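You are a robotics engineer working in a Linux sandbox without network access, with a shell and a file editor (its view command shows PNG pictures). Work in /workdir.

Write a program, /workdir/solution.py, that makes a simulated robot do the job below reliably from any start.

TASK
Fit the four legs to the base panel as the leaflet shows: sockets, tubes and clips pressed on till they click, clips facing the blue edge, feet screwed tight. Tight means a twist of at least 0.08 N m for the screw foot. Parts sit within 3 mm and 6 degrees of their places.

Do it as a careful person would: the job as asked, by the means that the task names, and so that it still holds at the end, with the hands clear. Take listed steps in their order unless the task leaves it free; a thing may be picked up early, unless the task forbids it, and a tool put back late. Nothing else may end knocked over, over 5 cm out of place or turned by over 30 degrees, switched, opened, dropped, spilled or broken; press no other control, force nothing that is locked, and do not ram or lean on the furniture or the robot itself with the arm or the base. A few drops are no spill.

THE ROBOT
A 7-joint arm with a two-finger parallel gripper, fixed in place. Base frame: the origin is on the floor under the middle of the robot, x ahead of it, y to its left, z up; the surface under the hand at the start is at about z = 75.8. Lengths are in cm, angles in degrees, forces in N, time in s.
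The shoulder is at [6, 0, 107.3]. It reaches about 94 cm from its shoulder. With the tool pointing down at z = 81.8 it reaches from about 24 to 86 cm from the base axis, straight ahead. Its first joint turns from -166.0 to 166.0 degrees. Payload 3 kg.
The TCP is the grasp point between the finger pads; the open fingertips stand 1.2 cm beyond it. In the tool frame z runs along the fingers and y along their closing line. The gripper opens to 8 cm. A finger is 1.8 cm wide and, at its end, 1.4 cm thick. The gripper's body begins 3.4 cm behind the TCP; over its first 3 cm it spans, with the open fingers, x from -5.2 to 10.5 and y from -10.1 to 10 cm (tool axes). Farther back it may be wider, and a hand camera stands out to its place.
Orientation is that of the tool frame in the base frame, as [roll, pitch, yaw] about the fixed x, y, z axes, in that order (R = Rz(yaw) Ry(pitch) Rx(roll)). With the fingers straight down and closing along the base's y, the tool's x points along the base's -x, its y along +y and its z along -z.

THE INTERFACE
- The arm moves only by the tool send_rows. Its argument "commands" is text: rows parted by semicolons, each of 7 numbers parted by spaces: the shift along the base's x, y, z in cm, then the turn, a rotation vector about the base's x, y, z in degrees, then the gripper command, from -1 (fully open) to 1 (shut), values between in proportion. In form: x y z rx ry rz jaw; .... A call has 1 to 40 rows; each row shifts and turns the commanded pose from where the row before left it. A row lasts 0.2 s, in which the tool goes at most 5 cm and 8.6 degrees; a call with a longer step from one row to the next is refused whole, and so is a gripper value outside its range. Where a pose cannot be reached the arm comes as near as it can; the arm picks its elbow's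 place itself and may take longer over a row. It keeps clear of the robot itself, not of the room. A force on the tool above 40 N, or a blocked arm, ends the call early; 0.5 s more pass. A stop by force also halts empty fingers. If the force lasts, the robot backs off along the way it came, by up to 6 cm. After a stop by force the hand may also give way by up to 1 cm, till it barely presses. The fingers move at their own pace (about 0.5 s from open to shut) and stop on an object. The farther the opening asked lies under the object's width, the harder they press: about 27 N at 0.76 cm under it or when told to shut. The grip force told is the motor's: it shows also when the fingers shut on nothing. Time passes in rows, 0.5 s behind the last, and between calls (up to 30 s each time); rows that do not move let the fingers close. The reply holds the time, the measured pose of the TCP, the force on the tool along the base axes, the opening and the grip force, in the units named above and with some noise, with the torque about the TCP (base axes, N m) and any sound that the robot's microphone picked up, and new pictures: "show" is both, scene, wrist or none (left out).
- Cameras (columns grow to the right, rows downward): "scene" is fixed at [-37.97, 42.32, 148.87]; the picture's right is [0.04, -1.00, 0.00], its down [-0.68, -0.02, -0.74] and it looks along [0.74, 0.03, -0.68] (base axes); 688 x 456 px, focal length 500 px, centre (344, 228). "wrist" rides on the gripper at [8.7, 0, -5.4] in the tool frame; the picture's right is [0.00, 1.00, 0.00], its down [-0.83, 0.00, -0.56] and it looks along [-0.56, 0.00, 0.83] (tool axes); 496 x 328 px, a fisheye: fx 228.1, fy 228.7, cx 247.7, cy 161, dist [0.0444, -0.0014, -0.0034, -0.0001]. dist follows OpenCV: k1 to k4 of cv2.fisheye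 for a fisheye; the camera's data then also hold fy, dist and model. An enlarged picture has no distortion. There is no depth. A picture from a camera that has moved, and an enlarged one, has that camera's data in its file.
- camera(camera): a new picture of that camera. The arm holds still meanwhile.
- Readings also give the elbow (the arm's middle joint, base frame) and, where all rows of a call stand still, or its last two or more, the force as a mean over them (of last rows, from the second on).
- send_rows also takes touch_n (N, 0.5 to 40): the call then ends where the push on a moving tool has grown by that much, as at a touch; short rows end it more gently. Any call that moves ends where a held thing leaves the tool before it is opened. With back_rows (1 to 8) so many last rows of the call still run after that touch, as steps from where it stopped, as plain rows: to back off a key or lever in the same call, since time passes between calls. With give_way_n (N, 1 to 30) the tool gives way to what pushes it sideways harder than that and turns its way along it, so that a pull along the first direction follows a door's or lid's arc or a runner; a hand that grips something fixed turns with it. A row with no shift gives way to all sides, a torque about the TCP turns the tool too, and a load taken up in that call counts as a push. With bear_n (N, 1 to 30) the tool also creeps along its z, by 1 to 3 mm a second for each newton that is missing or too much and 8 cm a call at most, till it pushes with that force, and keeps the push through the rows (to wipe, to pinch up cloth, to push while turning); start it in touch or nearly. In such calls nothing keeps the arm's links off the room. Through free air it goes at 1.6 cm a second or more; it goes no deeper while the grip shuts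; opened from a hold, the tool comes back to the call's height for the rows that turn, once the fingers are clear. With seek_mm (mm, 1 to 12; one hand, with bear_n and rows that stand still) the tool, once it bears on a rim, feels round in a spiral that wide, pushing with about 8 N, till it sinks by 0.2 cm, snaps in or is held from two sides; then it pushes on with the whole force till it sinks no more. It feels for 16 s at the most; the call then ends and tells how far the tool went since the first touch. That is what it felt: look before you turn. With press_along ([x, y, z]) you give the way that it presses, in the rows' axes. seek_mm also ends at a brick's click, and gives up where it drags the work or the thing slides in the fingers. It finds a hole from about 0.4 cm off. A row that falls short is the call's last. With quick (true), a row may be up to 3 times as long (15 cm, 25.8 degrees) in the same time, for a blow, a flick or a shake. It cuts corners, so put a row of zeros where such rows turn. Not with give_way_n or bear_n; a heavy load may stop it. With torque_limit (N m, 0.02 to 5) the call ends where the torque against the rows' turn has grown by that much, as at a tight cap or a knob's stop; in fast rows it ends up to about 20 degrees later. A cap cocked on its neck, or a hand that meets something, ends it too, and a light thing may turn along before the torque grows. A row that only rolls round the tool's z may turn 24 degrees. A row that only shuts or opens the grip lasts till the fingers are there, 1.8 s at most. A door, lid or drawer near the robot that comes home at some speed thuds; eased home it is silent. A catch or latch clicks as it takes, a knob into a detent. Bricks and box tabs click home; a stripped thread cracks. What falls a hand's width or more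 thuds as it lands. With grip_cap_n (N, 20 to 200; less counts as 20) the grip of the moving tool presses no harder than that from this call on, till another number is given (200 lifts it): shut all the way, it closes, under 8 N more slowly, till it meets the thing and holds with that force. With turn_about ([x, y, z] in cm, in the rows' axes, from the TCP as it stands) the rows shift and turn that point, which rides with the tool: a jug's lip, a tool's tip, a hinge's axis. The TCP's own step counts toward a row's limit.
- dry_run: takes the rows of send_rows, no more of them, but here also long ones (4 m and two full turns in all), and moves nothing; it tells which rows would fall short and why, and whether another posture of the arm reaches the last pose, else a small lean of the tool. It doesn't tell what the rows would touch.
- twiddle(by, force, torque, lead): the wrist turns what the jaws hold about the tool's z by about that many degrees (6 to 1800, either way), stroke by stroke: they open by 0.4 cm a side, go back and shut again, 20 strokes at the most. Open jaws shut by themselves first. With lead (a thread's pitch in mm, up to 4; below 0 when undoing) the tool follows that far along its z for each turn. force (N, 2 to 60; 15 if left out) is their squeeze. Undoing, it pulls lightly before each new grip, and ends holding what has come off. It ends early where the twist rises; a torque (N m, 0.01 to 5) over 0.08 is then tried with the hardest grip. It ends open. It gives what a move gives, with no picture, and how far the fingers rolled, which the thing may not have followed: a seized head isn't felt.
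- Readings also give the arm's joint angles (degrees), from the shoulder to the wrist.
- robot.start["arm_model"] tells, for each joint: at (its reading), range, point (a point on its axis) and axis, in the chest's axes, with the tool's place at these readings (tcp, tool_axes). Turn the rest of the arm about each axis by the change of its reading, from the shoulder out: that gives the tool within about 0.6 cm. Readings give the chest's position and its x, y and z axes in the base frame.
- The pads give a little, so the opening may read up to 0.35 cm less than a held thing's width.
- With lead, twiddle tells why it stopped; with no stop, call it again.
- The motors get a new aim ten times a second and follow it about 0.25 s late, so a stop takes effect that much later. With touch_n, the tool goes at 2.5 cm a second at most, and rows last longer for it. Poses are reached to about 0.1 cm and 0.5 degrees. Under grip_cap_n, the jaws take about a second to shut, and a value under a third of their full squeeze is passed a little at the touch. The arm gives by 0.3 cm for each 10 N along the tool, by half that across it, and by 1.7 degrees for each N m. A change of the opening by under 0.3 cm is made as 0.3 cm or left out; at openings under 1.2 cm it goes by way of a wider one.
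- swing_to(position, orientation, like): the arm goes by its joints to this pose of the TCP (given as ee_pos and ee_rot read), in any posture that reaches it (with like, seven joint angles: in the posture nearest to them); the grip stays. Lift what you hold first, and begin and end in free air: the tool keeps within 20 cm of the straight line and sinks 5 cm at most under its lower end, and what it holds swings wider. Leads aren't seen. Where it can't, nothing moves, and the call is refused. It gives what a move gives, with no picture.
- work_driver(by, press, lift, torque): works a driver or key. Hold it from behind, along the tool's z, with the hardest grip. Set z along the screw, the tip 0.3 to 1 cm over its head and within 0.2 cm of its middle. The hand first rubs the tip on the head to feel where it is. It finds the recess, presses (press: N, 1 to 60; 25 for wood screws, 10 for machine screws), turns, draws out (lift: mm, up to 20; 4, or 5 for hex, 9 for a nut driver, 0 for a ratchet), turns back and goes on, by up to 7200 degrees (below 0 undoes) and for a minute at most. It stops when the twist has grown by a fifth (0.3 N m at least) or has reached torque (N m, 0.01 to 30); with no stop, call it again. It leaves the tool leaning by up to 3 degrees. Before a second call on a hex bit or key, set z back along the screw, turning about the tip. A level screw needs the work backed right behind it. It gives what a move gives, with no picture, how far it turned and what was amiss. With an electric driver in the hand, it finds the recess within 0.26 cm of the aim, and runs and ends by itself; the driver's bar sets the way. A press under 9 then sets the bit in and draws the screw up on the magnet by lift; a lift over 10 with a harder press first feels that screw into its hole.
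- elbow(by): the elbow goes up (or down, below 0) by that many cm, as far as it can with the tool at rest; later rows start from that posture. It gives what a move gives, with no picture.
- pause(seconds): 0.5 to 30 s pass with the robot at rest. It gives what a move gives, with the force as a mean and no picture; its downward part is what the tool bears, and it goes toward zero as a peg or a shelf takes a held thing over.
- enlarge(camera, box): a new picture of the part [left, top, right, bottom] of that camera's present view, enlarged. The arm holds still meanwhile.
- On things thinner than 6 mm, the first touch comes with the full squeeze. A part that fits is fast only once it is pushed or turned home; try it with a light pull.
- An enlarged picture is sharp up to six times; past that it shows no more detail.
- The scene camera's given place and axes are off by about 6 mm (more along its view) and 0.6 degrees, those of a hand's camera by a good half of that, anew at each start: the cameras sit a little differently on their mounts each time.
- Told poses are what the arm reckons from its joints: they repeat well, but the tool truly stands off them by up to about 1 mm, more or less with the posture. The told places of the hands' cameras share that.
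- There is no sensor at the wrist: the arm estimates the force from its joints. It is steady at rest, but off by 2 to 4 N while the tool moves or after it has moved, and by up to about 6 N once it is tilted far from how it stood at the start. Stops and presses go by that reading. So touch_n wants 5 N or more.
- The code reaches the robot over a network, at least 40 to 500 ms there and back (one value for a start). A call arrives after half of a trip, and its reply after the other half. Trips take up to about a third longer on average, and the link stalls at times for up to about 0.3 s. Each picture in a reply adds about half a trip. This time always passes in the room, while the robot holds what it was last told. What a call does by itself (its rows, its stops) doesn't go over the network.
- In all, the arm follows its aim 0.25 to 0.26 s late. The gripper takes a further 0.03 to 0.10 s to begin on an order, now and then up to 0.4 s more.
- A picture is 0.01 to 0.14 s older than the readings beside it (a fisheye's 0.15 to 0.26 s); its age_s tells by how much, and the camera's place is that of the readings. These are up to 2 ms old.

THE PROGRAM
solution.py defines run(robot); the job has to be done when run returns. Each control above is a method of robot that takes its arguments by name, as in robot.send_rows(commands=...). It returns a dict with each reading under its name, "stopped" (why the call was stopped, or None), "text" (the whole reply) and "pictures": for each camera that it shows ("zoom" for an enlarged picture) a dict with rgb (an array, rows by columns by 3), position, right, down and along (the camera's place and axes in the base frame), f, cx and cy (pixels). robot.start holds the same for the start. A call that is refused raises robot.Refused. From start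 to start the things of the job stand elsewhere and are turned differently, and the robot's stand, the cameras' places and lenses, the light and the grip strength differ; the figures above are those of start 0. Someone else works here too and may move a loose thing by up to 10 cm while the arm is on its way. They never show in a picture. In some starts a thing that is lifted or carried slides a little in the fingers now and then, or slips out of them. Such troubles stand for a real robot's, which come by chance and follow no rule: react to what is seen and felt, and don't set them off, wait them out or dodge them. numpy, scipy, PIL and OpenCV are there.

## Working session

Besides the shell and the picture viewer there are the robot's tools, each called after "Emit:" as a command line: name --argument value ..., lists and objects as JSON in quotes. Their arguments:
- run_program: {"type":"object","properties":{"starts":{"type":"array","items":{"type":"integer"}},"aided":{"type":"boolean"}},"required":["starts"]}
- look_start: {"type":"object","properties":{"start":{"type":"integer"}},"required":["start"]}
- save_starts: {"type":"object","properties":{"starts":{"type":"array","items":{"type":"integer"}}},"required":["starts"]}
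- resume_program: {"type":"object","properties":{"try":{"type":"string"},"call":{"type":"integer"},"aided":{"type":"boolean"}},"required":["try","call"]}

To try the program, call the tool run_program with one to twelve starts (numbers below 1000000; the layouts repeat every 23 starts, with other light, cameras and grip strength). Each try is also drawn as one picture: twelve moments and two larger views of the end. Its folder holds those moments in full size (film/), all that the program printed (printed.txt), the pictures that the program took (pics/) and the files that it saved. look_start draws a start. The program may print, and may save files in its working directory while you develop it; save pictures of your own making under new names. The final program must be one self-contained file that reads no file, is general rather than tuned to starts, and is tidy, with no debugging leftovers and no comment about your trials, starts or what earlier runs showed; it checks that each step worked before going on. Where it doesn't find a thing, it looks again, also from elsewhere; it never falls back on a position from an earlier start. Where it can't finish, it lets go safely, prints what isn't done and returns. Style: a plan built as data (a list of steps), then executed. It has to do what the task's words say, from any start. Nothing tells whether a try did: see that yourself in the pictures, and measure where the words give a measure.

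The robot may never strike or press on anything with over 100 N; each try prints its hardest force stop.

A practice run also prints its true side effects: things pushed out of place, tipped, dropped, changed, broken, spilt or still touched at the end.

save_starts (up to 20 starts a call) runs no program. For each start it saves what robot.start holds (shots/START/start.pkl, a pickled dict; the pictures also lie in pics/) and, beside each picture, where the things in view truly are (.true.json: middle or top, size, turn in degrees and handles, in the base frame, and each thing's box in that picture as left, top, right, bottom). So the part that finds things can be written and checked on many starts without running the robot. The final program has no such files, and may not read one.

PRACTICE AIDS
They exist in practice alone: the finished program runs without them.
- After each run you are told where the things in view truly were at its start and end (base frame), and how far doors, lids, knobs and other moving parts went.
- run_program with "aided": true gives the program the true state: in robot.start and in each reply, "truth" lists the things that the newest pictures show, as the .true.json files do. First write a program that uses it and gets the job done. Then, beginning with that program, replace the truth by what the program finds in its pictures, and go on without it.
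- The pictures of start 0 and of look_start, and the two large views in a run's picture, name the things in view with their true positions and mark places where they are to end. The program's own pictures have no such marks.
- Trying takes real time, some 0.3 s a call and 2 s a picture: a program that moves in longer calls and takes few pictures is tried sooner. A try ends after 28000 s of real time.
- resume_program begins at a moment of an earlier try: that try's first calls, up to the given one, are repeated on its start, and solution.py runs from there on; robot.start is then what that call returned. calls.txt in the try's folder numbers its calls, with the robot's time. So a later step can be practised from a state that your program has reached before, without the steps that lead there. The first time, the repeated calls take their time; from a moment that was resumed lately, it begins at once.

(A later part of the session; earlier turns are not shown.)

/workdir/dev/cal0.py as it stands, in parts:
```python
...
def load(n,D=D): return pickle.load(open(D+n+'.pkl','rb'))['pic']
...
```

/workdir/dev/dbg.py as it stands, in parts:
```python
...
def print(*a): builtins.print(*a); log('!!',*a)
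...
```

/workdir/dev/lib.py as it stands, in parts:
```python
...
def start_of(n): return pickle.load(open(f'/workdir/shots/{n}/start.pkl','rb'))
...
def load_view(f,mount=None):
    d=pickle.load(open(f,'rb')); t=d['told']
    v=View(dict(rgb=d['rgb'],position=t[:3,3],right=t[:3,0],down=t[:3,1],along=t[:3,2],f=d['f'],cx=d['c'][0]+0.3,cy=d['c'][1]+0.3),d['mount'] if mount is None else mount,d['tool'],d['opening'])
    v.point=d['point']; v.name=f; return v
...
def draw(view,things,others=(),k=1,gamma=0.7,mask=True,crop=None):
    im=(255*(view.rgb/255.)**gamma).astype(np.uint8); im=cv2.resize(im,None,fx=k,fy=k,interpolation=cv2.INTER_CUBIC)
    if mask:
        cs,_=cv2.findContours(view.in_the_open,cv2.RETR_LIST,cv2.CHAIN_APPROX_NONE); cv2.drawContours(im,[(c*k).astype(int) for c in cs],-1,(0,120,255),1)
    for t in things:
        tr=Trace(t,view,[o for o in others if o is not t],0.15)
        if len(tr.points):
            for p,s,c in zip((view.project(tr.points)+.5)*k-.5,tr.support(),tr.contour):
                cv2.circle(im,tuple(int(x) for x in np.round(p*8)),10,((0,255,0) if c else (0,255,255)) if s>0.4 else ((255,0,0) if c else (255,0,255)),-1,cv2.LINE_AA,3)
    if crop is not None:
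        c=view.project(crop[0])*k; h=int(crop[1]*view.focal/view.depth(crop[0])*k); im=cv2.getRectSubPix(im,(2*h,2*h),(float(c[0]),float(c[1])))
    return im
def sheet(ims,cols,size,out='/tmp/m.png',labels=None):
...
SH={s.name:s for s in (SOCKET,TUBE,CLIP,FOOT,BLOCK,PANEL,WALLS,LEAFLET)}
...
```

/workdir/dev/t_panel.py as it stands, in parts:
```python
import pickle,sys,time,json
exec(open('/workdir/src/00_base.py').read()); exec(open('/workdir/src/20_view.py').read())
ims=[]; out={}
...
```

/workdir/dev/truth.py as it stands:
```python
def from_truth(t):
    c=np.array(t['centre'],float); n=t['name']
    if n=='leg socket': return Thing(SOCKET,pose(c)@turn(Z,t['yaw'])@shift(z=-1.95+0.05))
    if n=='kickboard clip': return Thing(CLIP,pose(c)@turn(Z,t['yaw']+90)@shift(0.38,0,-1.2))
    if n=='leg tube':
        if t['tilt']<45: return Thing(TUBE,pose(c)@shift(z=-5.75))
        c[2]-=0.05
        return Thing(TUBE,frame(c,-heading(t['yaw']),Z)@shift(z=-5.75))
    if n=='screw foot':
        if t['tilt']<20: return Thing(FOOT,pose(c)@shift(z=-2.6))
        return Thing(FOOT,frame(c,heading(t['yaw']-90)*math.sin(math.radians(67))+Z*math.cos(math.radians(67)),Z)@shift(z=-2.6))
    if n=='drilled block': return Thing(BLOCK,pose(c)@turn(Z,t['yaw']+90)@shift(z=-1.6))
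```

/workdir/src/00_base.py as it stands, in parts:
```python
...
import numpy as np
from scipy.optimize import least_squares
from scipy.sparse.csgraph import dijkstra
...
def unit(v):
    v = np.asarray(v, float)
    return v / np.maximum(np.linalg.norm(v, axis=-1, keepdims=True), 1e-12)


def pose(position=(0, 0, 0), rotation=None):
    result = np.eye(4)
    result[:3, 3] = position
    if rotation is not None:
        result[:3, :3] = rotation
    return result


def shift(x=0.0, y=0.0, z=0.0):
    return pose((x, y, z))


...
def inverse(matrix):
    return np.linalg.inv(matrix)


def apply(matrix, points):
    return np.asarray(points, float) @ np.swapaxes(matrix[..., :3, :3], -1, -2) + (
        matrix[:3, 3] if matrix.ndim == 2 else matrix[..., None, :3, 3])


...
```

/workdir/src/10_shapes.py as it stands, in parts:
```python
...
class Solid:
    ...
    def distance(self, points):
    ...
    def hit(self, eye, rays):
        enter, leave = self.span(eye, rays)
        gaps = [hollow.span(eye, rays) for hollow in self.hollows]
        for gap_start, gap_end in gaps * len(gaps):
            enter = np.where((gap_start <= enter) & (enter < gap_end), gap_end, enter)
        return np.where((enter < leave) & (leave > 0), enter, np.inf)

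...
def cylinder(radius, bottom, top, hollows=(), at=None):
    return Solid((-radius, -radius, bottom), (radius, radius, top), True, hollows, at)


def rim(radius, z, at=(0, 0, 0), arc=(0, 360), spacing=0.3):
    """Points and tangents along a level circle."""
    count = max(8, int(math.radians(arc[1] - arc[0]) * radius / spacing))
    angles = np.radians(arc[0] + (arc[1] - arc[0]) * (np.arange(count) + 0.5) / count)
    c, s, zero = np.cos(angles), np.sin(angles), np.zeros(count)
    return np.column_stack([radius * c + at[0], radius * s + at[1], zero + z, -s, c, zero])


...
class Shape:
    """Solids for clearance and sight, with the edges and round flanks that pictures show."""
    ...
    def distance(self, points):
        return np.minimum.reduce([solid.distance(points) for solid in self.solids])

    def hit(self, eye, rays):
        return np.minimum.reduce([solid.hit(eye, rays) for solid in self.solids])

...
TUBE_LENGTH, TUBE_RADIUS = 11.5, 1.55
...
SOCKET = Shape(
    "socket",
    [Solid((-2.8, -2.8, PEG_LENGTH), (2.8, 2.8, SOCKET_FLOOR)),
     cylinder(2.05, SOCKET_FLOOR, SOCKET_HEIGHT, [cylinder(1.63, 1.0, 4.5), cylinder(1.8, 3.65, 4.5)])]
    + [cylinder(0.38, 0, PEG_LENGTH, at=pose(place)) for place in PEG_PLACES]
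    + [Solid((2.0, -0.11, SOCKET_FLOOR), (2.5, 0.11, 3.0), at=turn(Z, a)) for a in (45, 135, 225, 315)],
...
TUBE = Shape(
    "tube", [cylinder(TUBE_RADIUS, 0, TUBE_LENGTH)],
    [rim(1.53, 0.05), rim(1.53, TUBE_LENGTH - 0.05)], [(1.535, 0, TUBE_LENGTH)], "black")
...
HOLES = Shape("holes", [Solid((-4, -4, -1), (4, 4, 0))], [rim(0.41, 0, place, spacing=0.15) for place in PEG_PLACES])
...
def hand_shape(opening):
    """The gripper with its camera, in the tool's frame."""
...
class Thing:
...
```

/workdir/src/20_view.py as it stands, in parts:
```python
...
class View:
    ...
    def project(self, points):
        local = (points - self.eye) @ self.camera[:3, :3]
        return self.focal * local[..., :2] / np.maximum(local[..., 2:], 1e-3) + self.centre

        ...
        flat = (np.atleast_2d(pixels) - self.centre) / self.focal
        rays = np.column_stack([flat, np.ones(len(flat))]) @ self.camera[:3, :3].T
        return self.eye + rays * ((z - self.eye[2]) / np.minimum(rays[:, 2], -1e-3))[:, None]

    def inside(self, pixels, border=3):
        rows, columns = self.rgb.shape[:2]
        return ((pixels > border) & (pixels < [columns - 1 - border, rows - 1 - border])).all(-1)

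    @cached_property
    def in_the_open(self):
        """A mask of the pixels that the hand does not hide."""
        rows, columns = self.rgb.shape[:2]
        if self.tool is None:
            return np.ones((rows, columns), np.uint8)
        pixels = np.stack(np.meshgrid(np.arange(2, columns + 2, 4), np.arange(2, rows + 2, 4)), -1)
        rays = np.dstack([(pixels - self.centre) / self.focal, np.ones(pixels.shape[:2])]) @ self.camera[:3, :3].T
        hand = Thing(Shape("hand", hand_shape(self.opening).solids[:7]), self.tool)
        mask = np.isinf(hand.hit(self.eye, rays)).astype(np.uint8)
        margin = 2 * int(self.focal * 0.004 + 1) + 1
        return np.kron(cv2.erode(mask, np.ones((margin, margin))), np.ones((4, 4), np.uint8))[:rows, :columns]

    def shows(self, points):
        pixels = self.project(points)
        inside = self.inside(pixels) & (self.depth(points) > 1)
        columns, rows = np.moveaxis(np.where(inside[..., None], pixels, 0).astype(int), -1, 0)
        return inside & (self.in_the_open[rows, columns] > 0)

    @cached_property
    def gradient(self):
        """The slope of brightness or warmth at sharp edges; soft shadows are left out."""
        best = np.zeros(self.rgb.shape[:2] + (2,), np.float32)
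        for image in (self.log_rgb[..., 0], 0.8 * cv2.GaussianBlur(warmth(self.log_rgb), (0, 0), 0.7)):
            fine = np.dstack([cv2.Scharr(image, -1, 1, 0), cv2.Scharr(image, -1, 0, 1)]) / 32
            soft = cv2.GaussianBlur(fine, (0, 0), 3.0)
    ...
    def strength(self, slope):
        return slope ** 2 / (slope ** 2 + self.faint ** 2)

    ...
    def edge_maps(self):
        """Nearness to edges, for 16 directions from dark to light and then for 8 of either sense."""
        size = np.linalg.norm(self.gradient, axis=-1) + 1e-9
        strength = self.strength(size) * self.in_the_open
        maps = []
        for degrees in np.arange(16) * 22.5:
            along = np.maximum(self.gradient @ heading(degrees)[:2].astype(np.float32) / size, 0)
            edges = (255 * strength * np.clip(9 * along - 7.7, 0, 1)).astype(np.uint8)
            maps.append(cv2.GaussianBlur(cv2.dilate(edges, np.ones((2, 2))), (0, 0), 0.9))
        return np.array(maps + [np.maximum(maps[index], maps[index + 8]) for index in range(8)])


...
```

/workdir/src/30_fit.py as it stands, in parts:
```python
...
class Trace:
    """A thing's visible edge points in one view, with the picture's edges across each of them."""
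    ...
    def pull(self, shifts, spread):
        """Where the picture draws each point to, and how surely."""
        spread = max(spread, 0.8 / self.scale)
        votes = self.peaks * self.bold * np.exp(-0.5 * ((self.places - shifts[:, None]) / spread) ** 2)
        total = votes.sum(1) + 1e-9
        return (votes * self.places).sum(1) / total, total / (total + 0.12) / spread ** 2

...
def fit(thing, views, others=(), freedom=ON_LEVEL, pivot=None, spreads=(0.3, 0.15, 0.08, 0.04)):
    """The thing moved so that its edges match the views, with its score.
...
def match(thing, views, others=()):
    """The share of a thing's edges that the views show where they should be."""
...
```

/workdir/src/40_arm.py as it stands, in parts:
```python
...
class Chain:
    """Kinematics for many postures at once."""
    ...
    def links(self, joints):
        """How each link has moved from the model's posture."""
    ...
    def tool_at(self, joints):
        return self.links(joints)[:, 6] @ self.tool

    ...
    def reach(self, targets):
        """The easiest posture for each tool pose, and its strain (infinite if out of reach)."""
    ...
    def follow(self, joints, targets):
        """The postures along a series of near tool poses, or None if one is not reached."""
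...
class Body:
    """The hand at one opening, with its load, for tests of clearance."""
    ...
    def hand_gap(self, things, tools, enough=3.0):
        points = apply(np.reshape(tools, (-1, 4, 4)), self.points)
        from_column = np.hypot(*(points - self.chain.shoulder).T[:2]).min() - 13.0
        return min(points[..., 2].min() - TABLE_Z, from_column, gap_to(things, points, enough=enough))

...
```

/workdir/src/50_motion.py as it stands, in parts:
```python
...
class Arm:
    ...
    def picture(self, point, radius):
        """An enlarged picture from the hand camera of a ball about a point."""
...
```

View /workdir/runs/013_start11/film.png

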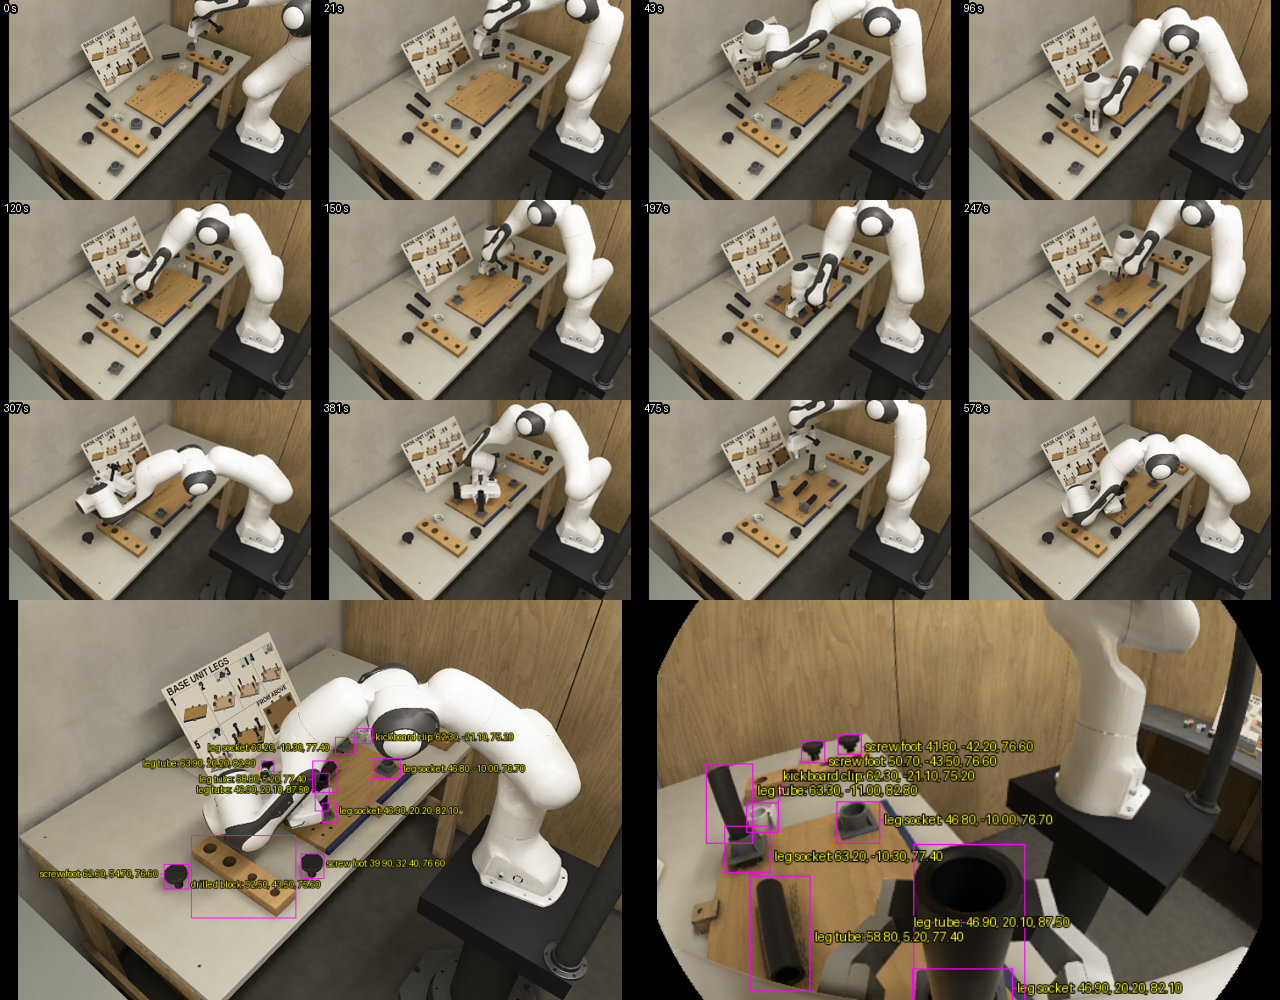

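```bash
cd /workdir; f=runs/013_start11/log.txt; n=$(grep -n '^== tube 2' $f | head -1 | cut -d: -f1); sed -n "$n,+50p" $f | cut -c1-200; grep -A14 '^== screw 0' runs/013_start1/log.txt | grep twid | cut -c1-420; grep -B9 '^confirm 370' runs/013_start1/log.txt | cut -c1-170
```

```text
== tube 2 T 330.76
    232 swing 350.20 [73.77, 15.73, 85.47] [-144.5, -19.3, -166.7] F [0.4, 2.7, -0.4] w 5.10 dq 1.3  
    233 swing 351.90 [67.17, 43.93, 84.78] [-154.4, 19.2, -163.9] F [-0.3, 2.1, 0.1] w 5.10 dq 1.0  
    234 send_ 352.70 [67.12, 43.84, 84.79] [-154.5, 19.1, -163.9] F [0.1, 1.9, 0.3] w 5.10   
    235 picture [69.7 40.  75.6] 7
see_again 235 [ 0.08 -0.04  0.01] score 0.80 TRUE-est [-0.08 -0.   -0.01] yaw 177.0 tilt 90
bore 235 11.50 0.09
    236 swing 353.90 [67.27, 43.84, 84.8] [-154.5, 19.1, -163.9] F [-0.2, 2.1, 0.6] w 5.10 dq 1.1  
    237 send_ 354.70 [67.25, 43.82, 84.8] [-154.5, 19.1, -163.9] F [-0.6, 1.9, 0.2] w 5.10   
    238 picture [69.7 40.  75.6] 7
see_again 238 [-0.02  0.02  0.02] score 0.79 TRUE-est [-0.07 -0.02 -0.03] yaw 177.0 tilt 90
bore 238 11.50 0.09
take tube [75.47 39.62 75.63] (5.5, 90, 0) cost 5.94 open 5.10 path 2
    239 send_ 355.80 [67.25, 43.82, 84.8] [-154.5, 19.1, -163.9] F [-0.6, 1.9, 0.2] w 5.10   
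    240 swing 358.90 [71.73, 41.84, 82.87] [-169.7, -13.9, -88.8] F [0.1, 0.7, 0.6] w 5.10 dq 1.6  
    241 swing 362.00 [75.2, 39.62, 81.57] [179.8, 0.3, -3.6] F [0.6, -0.3, 0.3] w 5.10 dq 4.4  
    242 send_ 363.10 [75.27, 39.63, 81.69] [-179.9, -0.1, -3.2] F [0.2, -0.2, -0.1] w 5.10   
    243 picture [75.5 39.6 75.6] 8
see_again 243 [-0.04  0.03 -0.02] score 0.83 TRUE-est [-0.03 -0.05 -0.  ] yaw 177.0 tilt 90
    244 send_ 364.50 [75.2, 39.73, 81.58] [-179.9, -0.1, -3.7] F [0.2, -0.4, 0.3] w 5.10   
    245 send_ 367.80 [75.15, 39.52, 75.66] [179.8, 0.2, -3.2] F [-0.7, -0.7, 1.2] w 5.10  {'touch_n': 9} 
    246 send_ 369.00 [75.19, 39.7, 75.61] [-179.9, -0.1, -3.2] F [-0.1, -1.1, 0.3] w 5.10   
    247 send_ 370.00 [75.2, 39.71, 75.57] [-179.8, -0.2, -3.2] F [-0.0, -0.9, 0.6] w 3.04   
took w 3.04
    248 send_ 371.70 [75.2, 39.74, 79.0] [-179.8, -0.2, -3.2] F [0.6, 0.1, -0.8] w 3.04   
    249 swing 374.30 [65.46, 28.02, 91.67] [162.8, 16.5, -61.0] F [2.2, -0.2, 0.1] w 3.04 dq 2.2  
    250 swing 376.20 [46.18, 18.7, 101.89] [133.6, 0.9, -113.6] F [0.9, -0.7, 1.0] w 3.04 dq 1.3  
    251 swing 378.80 [40.54, 16.88, 90.37] [172.7, -89.9, 137.5] F [1.7, 0.3, 2.5] w 3.04 dq 0.2  
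    252 swing 380.00 [46.8, 20.03, 85.35] [-61.8, -90.0, 11.8] F [2.4, -0.2, 3.8] w 3.04 dq 0.3  
    253 send_ 381.20 [46.8, 20.01, 85.4] [-48.9, -90.0, -1.1] F [2.7, -0.5, 3.8] w 3.04   
    254 picture [46.8 20.  85.6] 8
see_load 254 score 0.61 tcp moved [-0.1  -0.   -0.24] [-0.  -2.2 -0.1] TRUE-est [-0.14  0.17 -0.05] yaw -50.0 tilt 0
aim offset [-0.04  0.02]
    255 send_ 382.60 [46.72, 20.13, 84.79] [1.1, -87.7, -51.1] F [2.5, 0.6, 3.9] w 3.04   
    256 send_ 383.80 [46.56, 20.15, 84.9] [0.9, -87.7, -50.9] F [2.2, 0.4, 3.3] w 3.04   
    257 send_ 384.90 [46.65, 20.21, 84.89] [-14.7, -88.1, -35.3] F [2.2, -0.0, 3.1] w 3.04   
    258 send_ 386.60 [46.72, 20.16, 83.87] [-12.6, -88.1, -37.4] F [3.0, -0.8, 3.8] w 3.04  {'touch_n': 9} stopped in row 6: the force on the tool changed by as much as was asked
    259 send_ 387.80 [46.72, 20.17, 83.88] [-11.5, -88.1, -38.5] F [4.0, -1.8, 4.2] w 3.04   
    260 send_ 390.00 [46.63, 20.22, 82.4] [0.9, -87.7, -50.9] F [3.9, -1.1, 3.8] w 3.04  {'touch_n': 9} 
    261 send_ 391.10 [46.59, 20.24, 82.17] [0.8, -87.7, -50.8] F [3.7, -1.1, 3.7] w 3.03   
    262 send_ 392.30 [46.6, 20.23, 82.13] [0.9, -87.6, -50.9] F [3.0, -0.6, 6.9] w 3.03   
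    263 send_ 393.50 [46.6, 20.24, 82.13] [0.5, -87.7, -50.5] F [3.0, -2.0, 11.6] w 3.03   
    264 send_ 394.60 [46.62, 20.24, 82.12] [0.8, -87.6, -50.7] F [2.2, -1.3, 15.0] w 3.03   
    265 send_ 395.80 [46.66, 20.23, 82.07] [0.3, -87.6, -50.2] F [2.8, -3.1, 20.7] w 3.03   
    266 send_ 396.90 [46.65, 20.19, 82.03] [5.5, -87.5, -55.5] F [4.0, -3.2, 23.5] w 3.03   
    267 send_ 398.10 [46.74, 20.1, 81.92] [1.7, -87.2, -51.7] F [3.8, -5.9, 25.2] w 3.04   heard: snap
    268 send_ 399.30 [46.73, 20.1, 81.92] [1.7, -87.4, -51.7] F [6.0, -3.3, 5.7] w 3.03   
    269 send_ 401.10 [46.74, 20.09, 81.93] [0.4, -87.3, -50.4] F [2.6, -0.1, 4.2] w 5.13   
    270 send_ 403.20 [50.02, 16.1, 81.58] [0.3, -87.3, -50.3] F [2.2, -0.6, 4.5] w 5.13   the wrist leant on something, up to 11 N|stopped in row 8: the arm was blocked
!! press on the front left tube: the hand did not come away: stopped in row 8: the arm was blocked; the commanded pose is now the measured one
recover
    448 twidd 806.60 [58.32, 14.84, 90.11] [179.9, -0.3, -100.6] F [0.8, 1.1, 2.3] w 6.70  {'by': 720, 'force': 15, 'torque': 0.15, 'lead': 3.0} fingers rolled: 720.0|strokes: 6
    449 twidd 841.80 [58.31, 14.89, 89.79] [-179.8, -0.2, -102.4] F [1.2, -0.6, 0.5] w 6.70  {'by': 720, 'force': 15, 'torque': 0.15, 'lead': 3.0} fingers rolled: 354.0|strokes: 5|stopped: the twist at the wrist rose to the torque asked for
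    362 send_ 613.60 [41.23, 13.46, 80.49] [179.7, -43.1, 90.5] F [0.6, 0.8, 6.7] w 4.73   
    363 send_ 614.90 [41.25, 13.45, 80.47] [179.6, -43.3, 90.6] F [-0.7, 1.5, 11.7] w 4.73   
    364 send_ 616.20 [41.25, 13.48, 80.45] [179.5, -43.3, 90.6] F [-1.1, -0.0, 14.7] w 4.73   
    365 send_ 617.40 [41.26, 13.46, 80.42] [179.5, -43.5, 90.7] F [-2.2, 1.3, 17.4] w 4.73   
    366 send_ 618.70 [41.19, 13.45, 80.37] [179.5, -43.3, 90.7] F [-3.8, 1.8, 21.8] w 4.73   heard: snap
    367 send_ 620.00 [41.19, 13.46, 80.38] [179.6, -43.0, 90.5] F [0.1, 1.4, 5.5] w 4.73   
    368 send_ 621.50 [41.19, 13.47, 80.39] [179.6, -42.7, 90.5] F [1.1, 0.6, 0.9] w 6.73   
    369 send_ 623.50 [41.13, 9.43, 84.68] [179.5, -42.8, 90.5] F [2.2, 2.9, -0.1] w 6.73   
    370 picture [41.3 15.  79.7] 5.50
confirm 370 score 0.80 off [-0.03 -0.1   0.04] [-0.3 -0.1  0.5] TRUE-goal [-0.14  0.05  0.24] yaw -89.0 tilt 0
```

```bash
cd /workdir; cat >> dev/lib.py <<'E'
SH['holes']=HOLES
def things_at(f):
    d=pickle.load(open(f,'rb')); return [Thing(SH[a],p,fitted=k) for a,p,k in d['things'] if a in SH]
def P6(p,r): return pose(p,Rotation.from_euler('xyz',r,degrees=True).as_matrix())
E
cat > /tmp/t.py <<'E'
exec(open('/workdir/dev/lib.py').read())
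ch=Chain(start_of(11)); th=things_at('/workdir/runs/013_start11/v0254.pkl')
a=P6([46.74,20.09,81.93],[0.4,-87.3,-50.4]); j,s=ch.reach([a]); print(j,s)
b=Body(ch,5.1)
for d in (0,2,4,5.2,6):
    q=ch.follow(j[0],[a@shift(z=-d/2),a@shift(z=-d)])[-1]
    balls=apply(ch.links(q)[:,4],ch.balls)[0]
    g=[(round(float((t.distance(balls)-ch.radii).min()),1),t.shape.name,int((t.distance(balls)-ch.radii).argmin())) for t in th]
    print(d,sorted(g)[:3],'hand',sorted((round(b.hand_gap([t],ch.tool_at(q),9),1),t.shape.name) for t in th)[:3])
print(balls)
E
python /tmp/t.py; grep -o 'joint angles[^]]*' runs/013_start11/*.txt | head -2; ls runs/013_start11 | grep -v pkl
```

```text
[[ -3.94  50.09   6.67 107.47  52.24 103.02  20.95]] [0.24]
0 [(5.6, 'tube', 0), (7.0, 'tube', 1), (7.4, 'panel', 0)] hand [(np.float64(0.2), 'panel'), (np.float64(0.3), 'socket'), (np.float64(0.4), 'socket')]
2 [(3.6, 'tube', 0), (7.2, 'panel', 0), (7.8, 'socket', 0)] hand [(np.float64(-0.0), 'panel'), (np.float64(0.4), 'socket'), (np.float64(0.8), 'tube')]
4 [(1.7, 'tube', 0), (6.5, 'socket', 0), (7.1, 'panel', 0)] hand [(np.float64(-0.0), 'panel'), (np.float64(0.4), 'socket'), (np.float64(0.7), 'tube')]
5.2 [(0.6, 'tube', 0), (5.8, 'socket', 0), (7.0, 'panel', 0)] hand [(np.float64(-0.1), 'panel'), (np.float64(0.4), 'socket'), (np.float64(0.4), 'socket')]
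6 [(-0.2, 'tube', 0), (5.4, 'socket', 0), (6.9, 'panel', 0)] hand [(np.float64(-0.2), 'panel'), (np.float64(0.4), 'socket'), (np.float64(0.6), 'socket')]
[[ 61.48  -2.85  88.75]
 [ 67.21   1.76  91.89]
 [ 63.14   1.27  98.78]
 [ 56.92  -0.96 104.49]
 [ 50.34  -3.47 110.  ]
 [ 46.62  -3.68 117.08]]
calls.txt
film
film.png
log.txt
pics
printed.txt
solution.py
```

```bash
cd /workdir; python - <<'E'
import pickle,glob
for f in sorted(glob.glob('runs/013_start11/v*.pkl')):
    n=int(f[-8:-4])
    if 255<n<330:
        d=pickle.load(open(f,'rb'))
        print(n,[(t['name'][4:7],t['centre'],t['tilt']) for t in d['truth'] or [] if t['name'].startswith('leg') and abs(t['centre'][0]-46.8)<2])
E
f=runs/013_start11/log.txt; n=$(grep -n '^recover' $f | head -1 | cut -d: -f1); sed -n "$n,+16p" $f | cut -c1-230;  grep -E '^(see_load|confirm|aim)' $f | head -18 | cut -c1-150
```

```text
277 [('soc', [46.8, -10.0, 76.7], 1), ('soc', [46.8, 20.0, 76.7], 1), ('tub', [46.8, 20.1, 82.1], 1)]
280 [('soc', [46.8, -10.0, 76.7], 1), ('soc', [46.8, 20.0, 76.7], 1), ('tub', [46.8, 20.1, 82.1], 1)]
284 [('soc', [46.8, -10.0, 76.7], 1), ('soc', [46.8, 20.0, 76.7], 1), ('tub', [46.8, 20.1, 82.1], 1)]
288 [('soc', [46.8, -10.0, 76.7], 1), ('soc', [46.8, 20.0, 76.7], 1), ('tub', [46.8, 20.1, 82.1], 1)]
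305 [('soc', [46.8, -10.0, 76.7], 1), ('soc', [46.8, 17.1, 78.5], 96), ('tub', [47.5, 11.7, 78.0], 96)]
313 [('soc', [46.8, -10.0, 76.7], 1), ('soc', [46.8, 17.1, 78.5], 96), ('tub', [47.5, 11.7, 78.0], 96)]
316 [('soc', [46.8, -10.0, 76.7], 1), ('soc', [46.8, 17.1, 78.5], 96), ('tub', [47.5, 11.7, 78.0], 96)]
320 [('soc', [46.8, -10.0, 76.7], 1), ('soc', [46.8, 17.1, 78.5], 96), ('tub', [47.5, 11.7, 78.0], 96)]
324 [('soc', [46.8, -10.0, 76.7], 1), ('soc', [46.8, 17.1, 78.5], 96), ('tub', [47.5, 11.7, 78.0], 96)]
327 [('soc', [46.8, -10.0, 76.7], 1), ('soc', [46.8, 17.1, 78.5], 96), ('tub', [47.5, 11.7, 78.0], 96)]
recover
    271 send_ 404.10 [50.02, 16.1, 81.58] [0.3, -87.3, -50.3] F [2.2, -0.6, 4.5] w 6.14   
    272 send_ 406.30 [53.87, 11.91, 81.57] [6.5, -87.3, -56.1] F [1.8, 0.7, 3.5] w 6.14   the wrist leant on something, up to 31 N
    273 send_ 407.30 [53.9, 11.93, 81.54] [3.8, -87.3, -53.5] F [1.8, 0.5, 3.5] w 8.01   the wrist leant on something, up to 20 N
    274 swing 408.80 [51.27, 18.34, 86.8] [-165.2, -55.9, 145.0] F [1.6, -0.7, 1.1] w 8.01 dq 0.5  the wrist leant on something, up to 20 N
    275 swing 410.10 [51.0, 25.25, 97.03] [-164.9, -19.0, 173.9] F [1.3, 0.3, -0.8] w 8.01 dq 1.4  
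    276 send_ 410.90 [51.03, 25.23, 97.02] [-164.7, -19.2, 173.7] F [1.5, 0.5, -0.9] w 8.01   
    277 picture [46.9 19.9 75.8] 19
    278 swing 413.60 [52.98, 20.33, 97.21] [165.6, -17.2, -114.1] F [-0.1, 0.8, -1.3] w 8.01 dq 1.8  
    279 send_ 414.30 [52.97, 20.33, 97.21] [165.6, -17.3, -114.2] F [-0.1, 0.8, -1.2] w 8.01   
    280 picture [46.9 19.9 75.8] 19
stock [0, 0, 0, 0, 0] l0.83 b0.74 b0.71 f0.87 f0.87 f0.87 t0.86 f0.83 c0.75 c0.74 t0.87 T 396.67
== tube 2 T 396.67
    281 swing 426.60 [68.66, -3.69, 93.71] [157.4, -0.6, -139.1] F [0.5, -0.5, 1.4] w 8.01 dq 0.3  
    282 swing 428.20 [67.43, -38.47, 89.25] [153.5, 18.8, -166.6] F [1.3, -0.7, 2.5] w 8.01 dq 0.7  
    283 send_ 429.00 [67.42, -38.47, 89.22] [153.6, 18.7, -166.5] F [1.4, -1.0, 2.4] w 8.01   
    284 picture [ 71.4 -30.   75.6] 7
see_load 59 score 0.68 tcp moved [ 0.02 -0.03  0.06] [ 0.1 -0.3  0.5] TRUE-est [-0.11 -0.01  0.  ] yaw -90.0 tilt 0
aim offset [-0.02  0.01]
confirm 74 score 0.70 off [ 0.03  0.02 -0.02] [ 0.1  0.  -0.1] TRUE-goal [-0.02  0.    0.05] yaw -90.0 tilt 0
see_load 87 score 0.68 tcp moved [ 0.04 -0.02 -0.02] [-0.2  0.2  0.6] TRUE-est [-0.04 -0.03 -0.01] yaw 180.0 tilt 0
aim offset [-0.03  0.01]
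confirm 101 score 0.68 off [0.02 0.02 0.07] [ 0.1 -0.7 -0.2] TRUE-goal [-0.02  0.    0.15] yaw -180.0 tilt 1
see_load 115 score 0.68 tcp moved [ 0.06 -0.02 -0.02] [ 0.4 -0.3  0.1] TRUE-est [-0.08 -0.04  0.04] yaw 90.0 tilt 1
aim offset [-0.03  0.02]
confirm 129 score 0.67 off [0.05 0.03 0.06] [ 0.  -0.2 -0. ] TRUE-goal [-0.02  0.01  0.15] yaw 90.0 tilt 0
see_load 144 score 0.64 tcp moved [-0.05 -0.02 -0.03] [-0.1  0.1 -0.4] TRUE-est [ 0.04 -0.   -0.02] yaw 0.0 tilt 1
aim offset [-0.05  0.02]
confirm 157 score 0.67 off [-0.03  0.03  0.03] [-0.1 -0.4 -0.2] TRUE-goal [-0.02  0.01  0.05] yaw 0.0 tilt 1
see_load 174 score 0.57 tcp moved [ 0.33 -0.06 -0.24] [-0.  -3.4  3.6] TRUE-est [-0.28 -0.49 -0.32] yaw 90.0 tilt 1
aim offset [0.03 0.01]
see_load 189 score 0.60 tcp moved [-0.14  0.06  0.24] [ 0.   3.7 -3.4] TRUE-est [-0.06 -0.01 -0.15] yaw 90.0 tilt 5
aim offset [0.03 0.01]
confirm 201 score 0.76 off [-0.01 -0.05  0.18] [-0.3 -0.7 -0. ] TRUE-goal [0.08 0.   0.1 ] yaw 89.0 tilt 0
see_load 219 score 0.56 tcp moved [ 0.08 -0.    0.  ] [-0.  -0.2 -0.5] TRUE-est [ 0.08 -0.04 -0.21] yaw -146.0 tilt 1
```

```bash
cd /workdir; cat >> dev/lib.py <<'E'
def held_at(f):
    d=pickle.load(open(f,'rb')); return Thing(SH[d['load'][0]],d['tool']@d['load'][1])
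def dd(a,b):
    m=inverse(a)@b; return np.append(m[:3,3],np.degrees(Rotation.from_matrix(m[:3,:3]).as_rotvec()))
E
cat > /tmp/t.py <<'E'
exec(open('/workdir/dev/lib.py').read())
ims=[];lab=[]
for r,k in (('11',174),('11',219),('11',254),('1',209),('1',357),('1',434),('1',61),('1',403)):
    f='/workdir/runs/013_start%s/v%04d.pkl'%(r,k); v=load_view(f); h=held_at(f); th=things_at(f)
    host=min([t for t in th if t.fitted and t.shape in(SOCKET,TUBE)] or [h],key=lambda t:np.linalg.norm(t.middle-h.middle))
    ims.append(draw(v,[h,host],[h],gamma=0.6)); lab.append('%s/%d %.2f'%(r,k,match(h,[v])))
sheet(ims,4,480,labels=lab)
E
python /tmp/t.py
```

```text
(no output)
```

View /tmp/m.png

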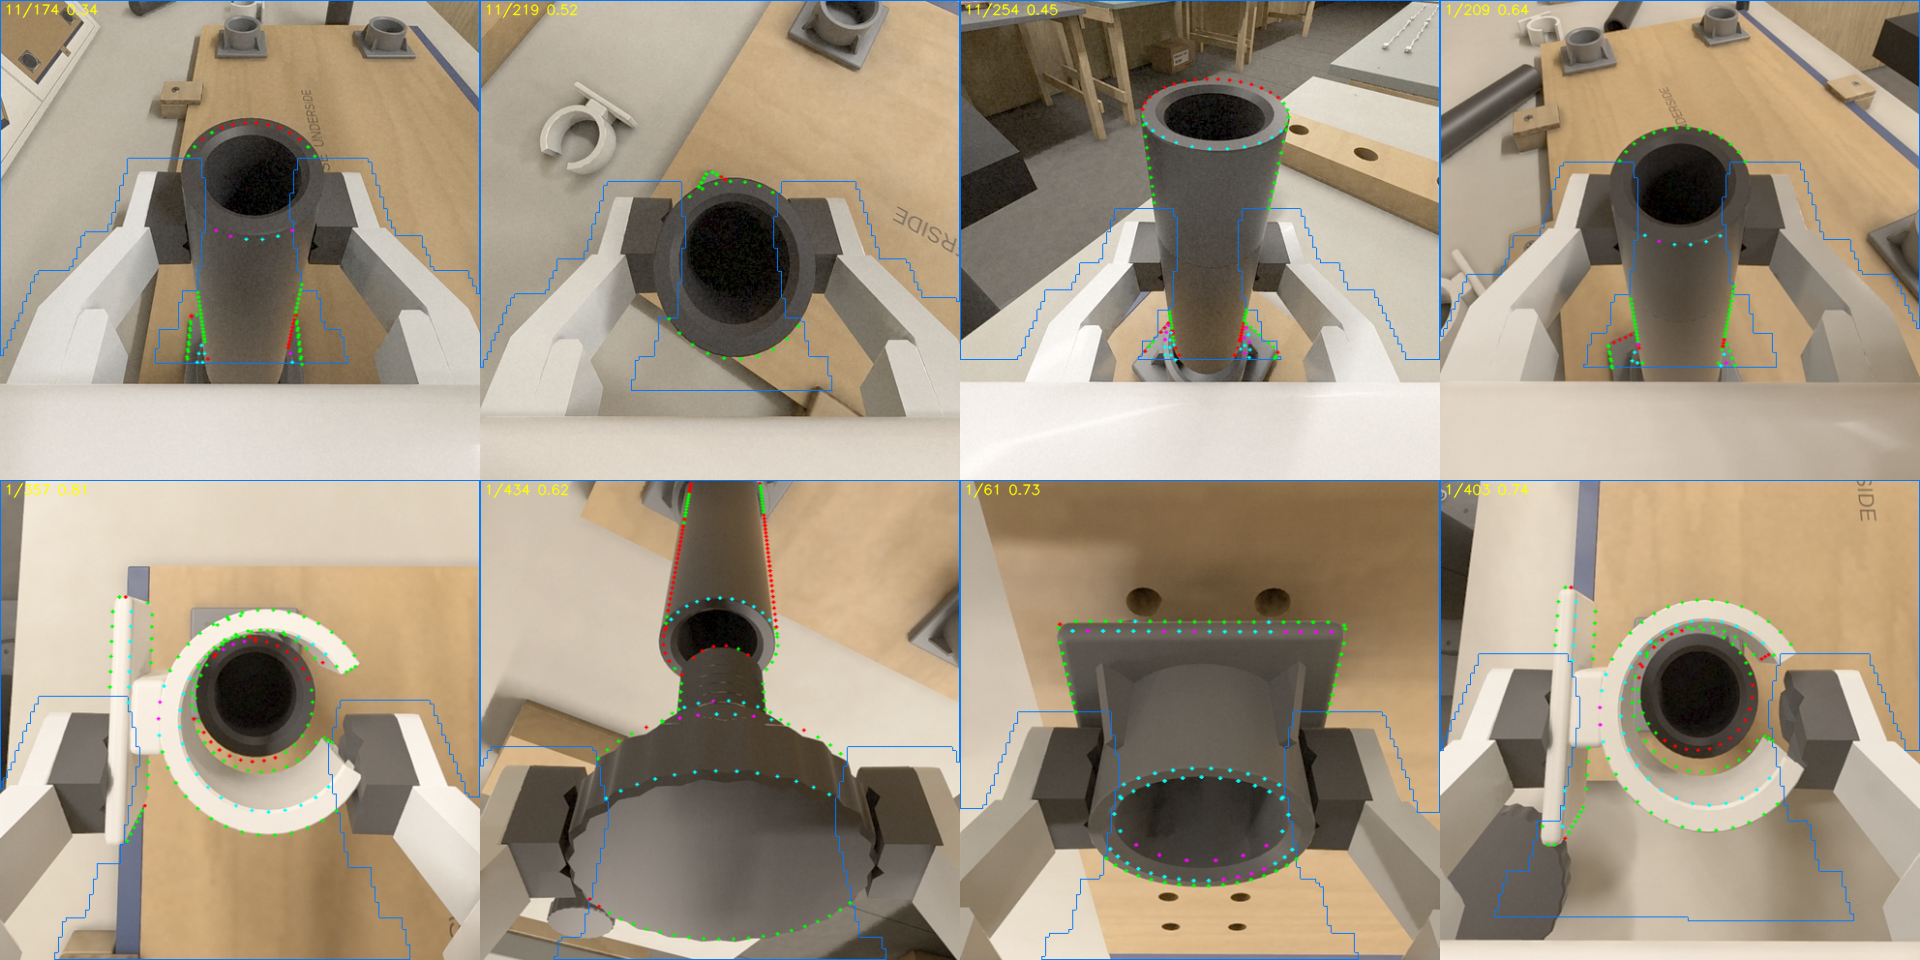

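```bash
cd /workdir; python - <<'E'
f='src/20_view.py'; s=open(f).read()
old=s[s.index("    @cached_property\n    def in_the_open"):s.index("    @cached_property\n    def gradient")]
new='''    @cached_property
    def hand_depth(self):
        """The depth of the hand at each pixel; infinite where it is not in the picture."""
        rows, columns = self.rgb.shape[:2]
        pixels = np.stack(np.meshgrid(np.arange(2, columns + 2, 4), np.arange(2, rows + 2, 4)), -1)
        rays = np.dstack([(pixels - self.centre) / self.focal, np.ones(pixels.shape[:2])]) @ self.camera[:3, :3].T
        hand = Thing(Shape("hand", hand_shape(self.opening).solids[:7]), self.tool)
        margin = 2 * int(self.focal * 0.004 + 1) + 1
        depth = minimum_filter(hand.hit(self.eye, rays), margin)
        return depth.repeat(4, 0).repeat(4, 1)[:rows, :columns].astype(np.float32)

    def shows(self, points):
        pixels, depth = self.project(points), self.depth(points)
        inside = self.inside(pixels) & (depth > 1)
        columns, rows = np.moveaxis(np.where(inside[..., None], pixels, 0).astype(int), -1, 0)
        return inside & (depth < self.hand_depth[rows, columns] - 0.1)

'''
s=s.replace(old,new).replace("self.strength(size) * self.in_the_open","self.strength(size) * np.isinf(self.hand_depth)")
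open(f,'w').write(s)
E
sed -i 's/^from scipy.optimize/from scipy.ndimage import minimum_filter\nfrom scipy.optimize/' src/00_base.py
sed -i 's/cv2.findContours(view.in_the_open,/cv2.findContours(np.isinf(view.hand_depth).astype(np.uint8),/' dev/lib.py
cat > /tmp/t.py <<'E'
exec(open('/workdir/dev/lib.py').read())
from scipy.optimize import minimize
L=TUBE_LENGTH
def mk(p): return Shape('tube',[cylinder(1.55,0,L,[cylinder(p[0],1,13),cylinder(p[2],L+p[1]*0.99,13)])],[rim(1.53,0.05),rim(p[3],L+p[4],spacing=0.2),rim(p[0],L+p[1],spacing=0.2),rim(p[2],L,spacing=0.2)],[(1.535,0,L)],'black')
items=[]
for r,k in (('11',174),('11',219),('11',254),('1',209),('1',248),('1',283),('1',329),('1',221),('1',262),('1',293),('11',201)):
    f='/workdir/runs/013_start%s/v%04d.pkl'%(r,k); v=load_view(f); d=pickle.load(open(f,'rb'))
    h=held_at(f) if d['load'] else min([t for t in things_at(f) if t.shape is TUBE],key=lambda t:np.linalg.norm(t.middle-v.point))
    items.append((v,h))
p=np.array([1.05,-0.17,1.22,1.54,-0.02]); ims=[]
for it in range(5):
    S=mk(p); A=[];B=[];out=[]
    for v,h in items:
        t=fit(Thing(S,h.pose),[v],(),(0.3,0.1,0.3,1,1,1),v.tool,(0.3,0.15,0.08,0.04,0.03))
        tr=Trace(t,v,[],0.1); loc=apply(inverse(t.pose),tr.points); n=tr.normals@t.pose[:3,:3]; rad=np.hypot(loc[:,0],loc[:,1]); w,wt=tr.pull(np.zeros(len(loc)),0.04)
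        er=(n[:,:2]*unit(loc[:,:2])).sum(1); top=loc[:,2]>L-0.3
        for i in np.nonzero(top&(wt>200))[0]:
            row=np.zeros(5)
            if abs(rad[i]-p[0])<1e-3: row[0]=er[i]; row[1]=n[i,2]
            elif abs(rad[i]-p[2])<1e-3: row[2]=er[i]
            elif abs(rad[i]-p[3])<1e-3: row[3]=er[i]; row[4]=n[i,2]
            A.append(row);B.append(w[i])
        out.append(np.append(dd(h.pose,t.pose),t.score))
        if it==4: ims.append(draw(v,[t],gamma=0.55,k=2,crop=(apply(t.pose,L*Z),2.6)))
    p+=np.linalg.lstsq(np.array(A),np.array(B),rcond=None)[0]*1.3; print(p.round(3).tolist())
print(np.array(out)); sheet(ims[:8],4,330)
E
python /tmp/t.py
```

```text
[1.068, -0.154, 1.223, 1.537, -0.036]
[1.066, -0.158, 1.227, 1.541, -0.039]
[1.068, -0.161, 1.229, 1.544, -0.042]
[1.069, -0.162, 1.23, 1.546, -0.044]
[1.07, -0.163, 1.231, 1.546, -0.044]
[[ 0.12  0.1   0.09  0.52 -0.3   0.    0.64]
 [-0.06  0.01  0.03  0.07 -0.03  0.    0.64]
 [ 0.22 -0.05 -0.05 -0.19 -0.91 -0.    0.58]
 [-0.08 -0.02  0.01 -0.38  0.49  0.    0.66]
 [-0.14 -0.06  0.09 -0.45  0.49 -0.    0.75]
 [ 0.05 -0.03 -0.02  0.03 -0.32  0.    0.69]
 [-0.11  0.08  0.01  0.53  0.45  0.    0.75]
 [-0.01  0.02 -0.03  0.06 -0.41  0.06  0.68]
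 [-0.05  0.05  0.02  0.31  0.46  0.01  0.7 ]
 [-0.03  0.01 -0.03  0.04 -0.02  0.    0.66]
 [-0.02 -0.1  -0.05 -0.67 -0.09  0.03  0.66]]
```

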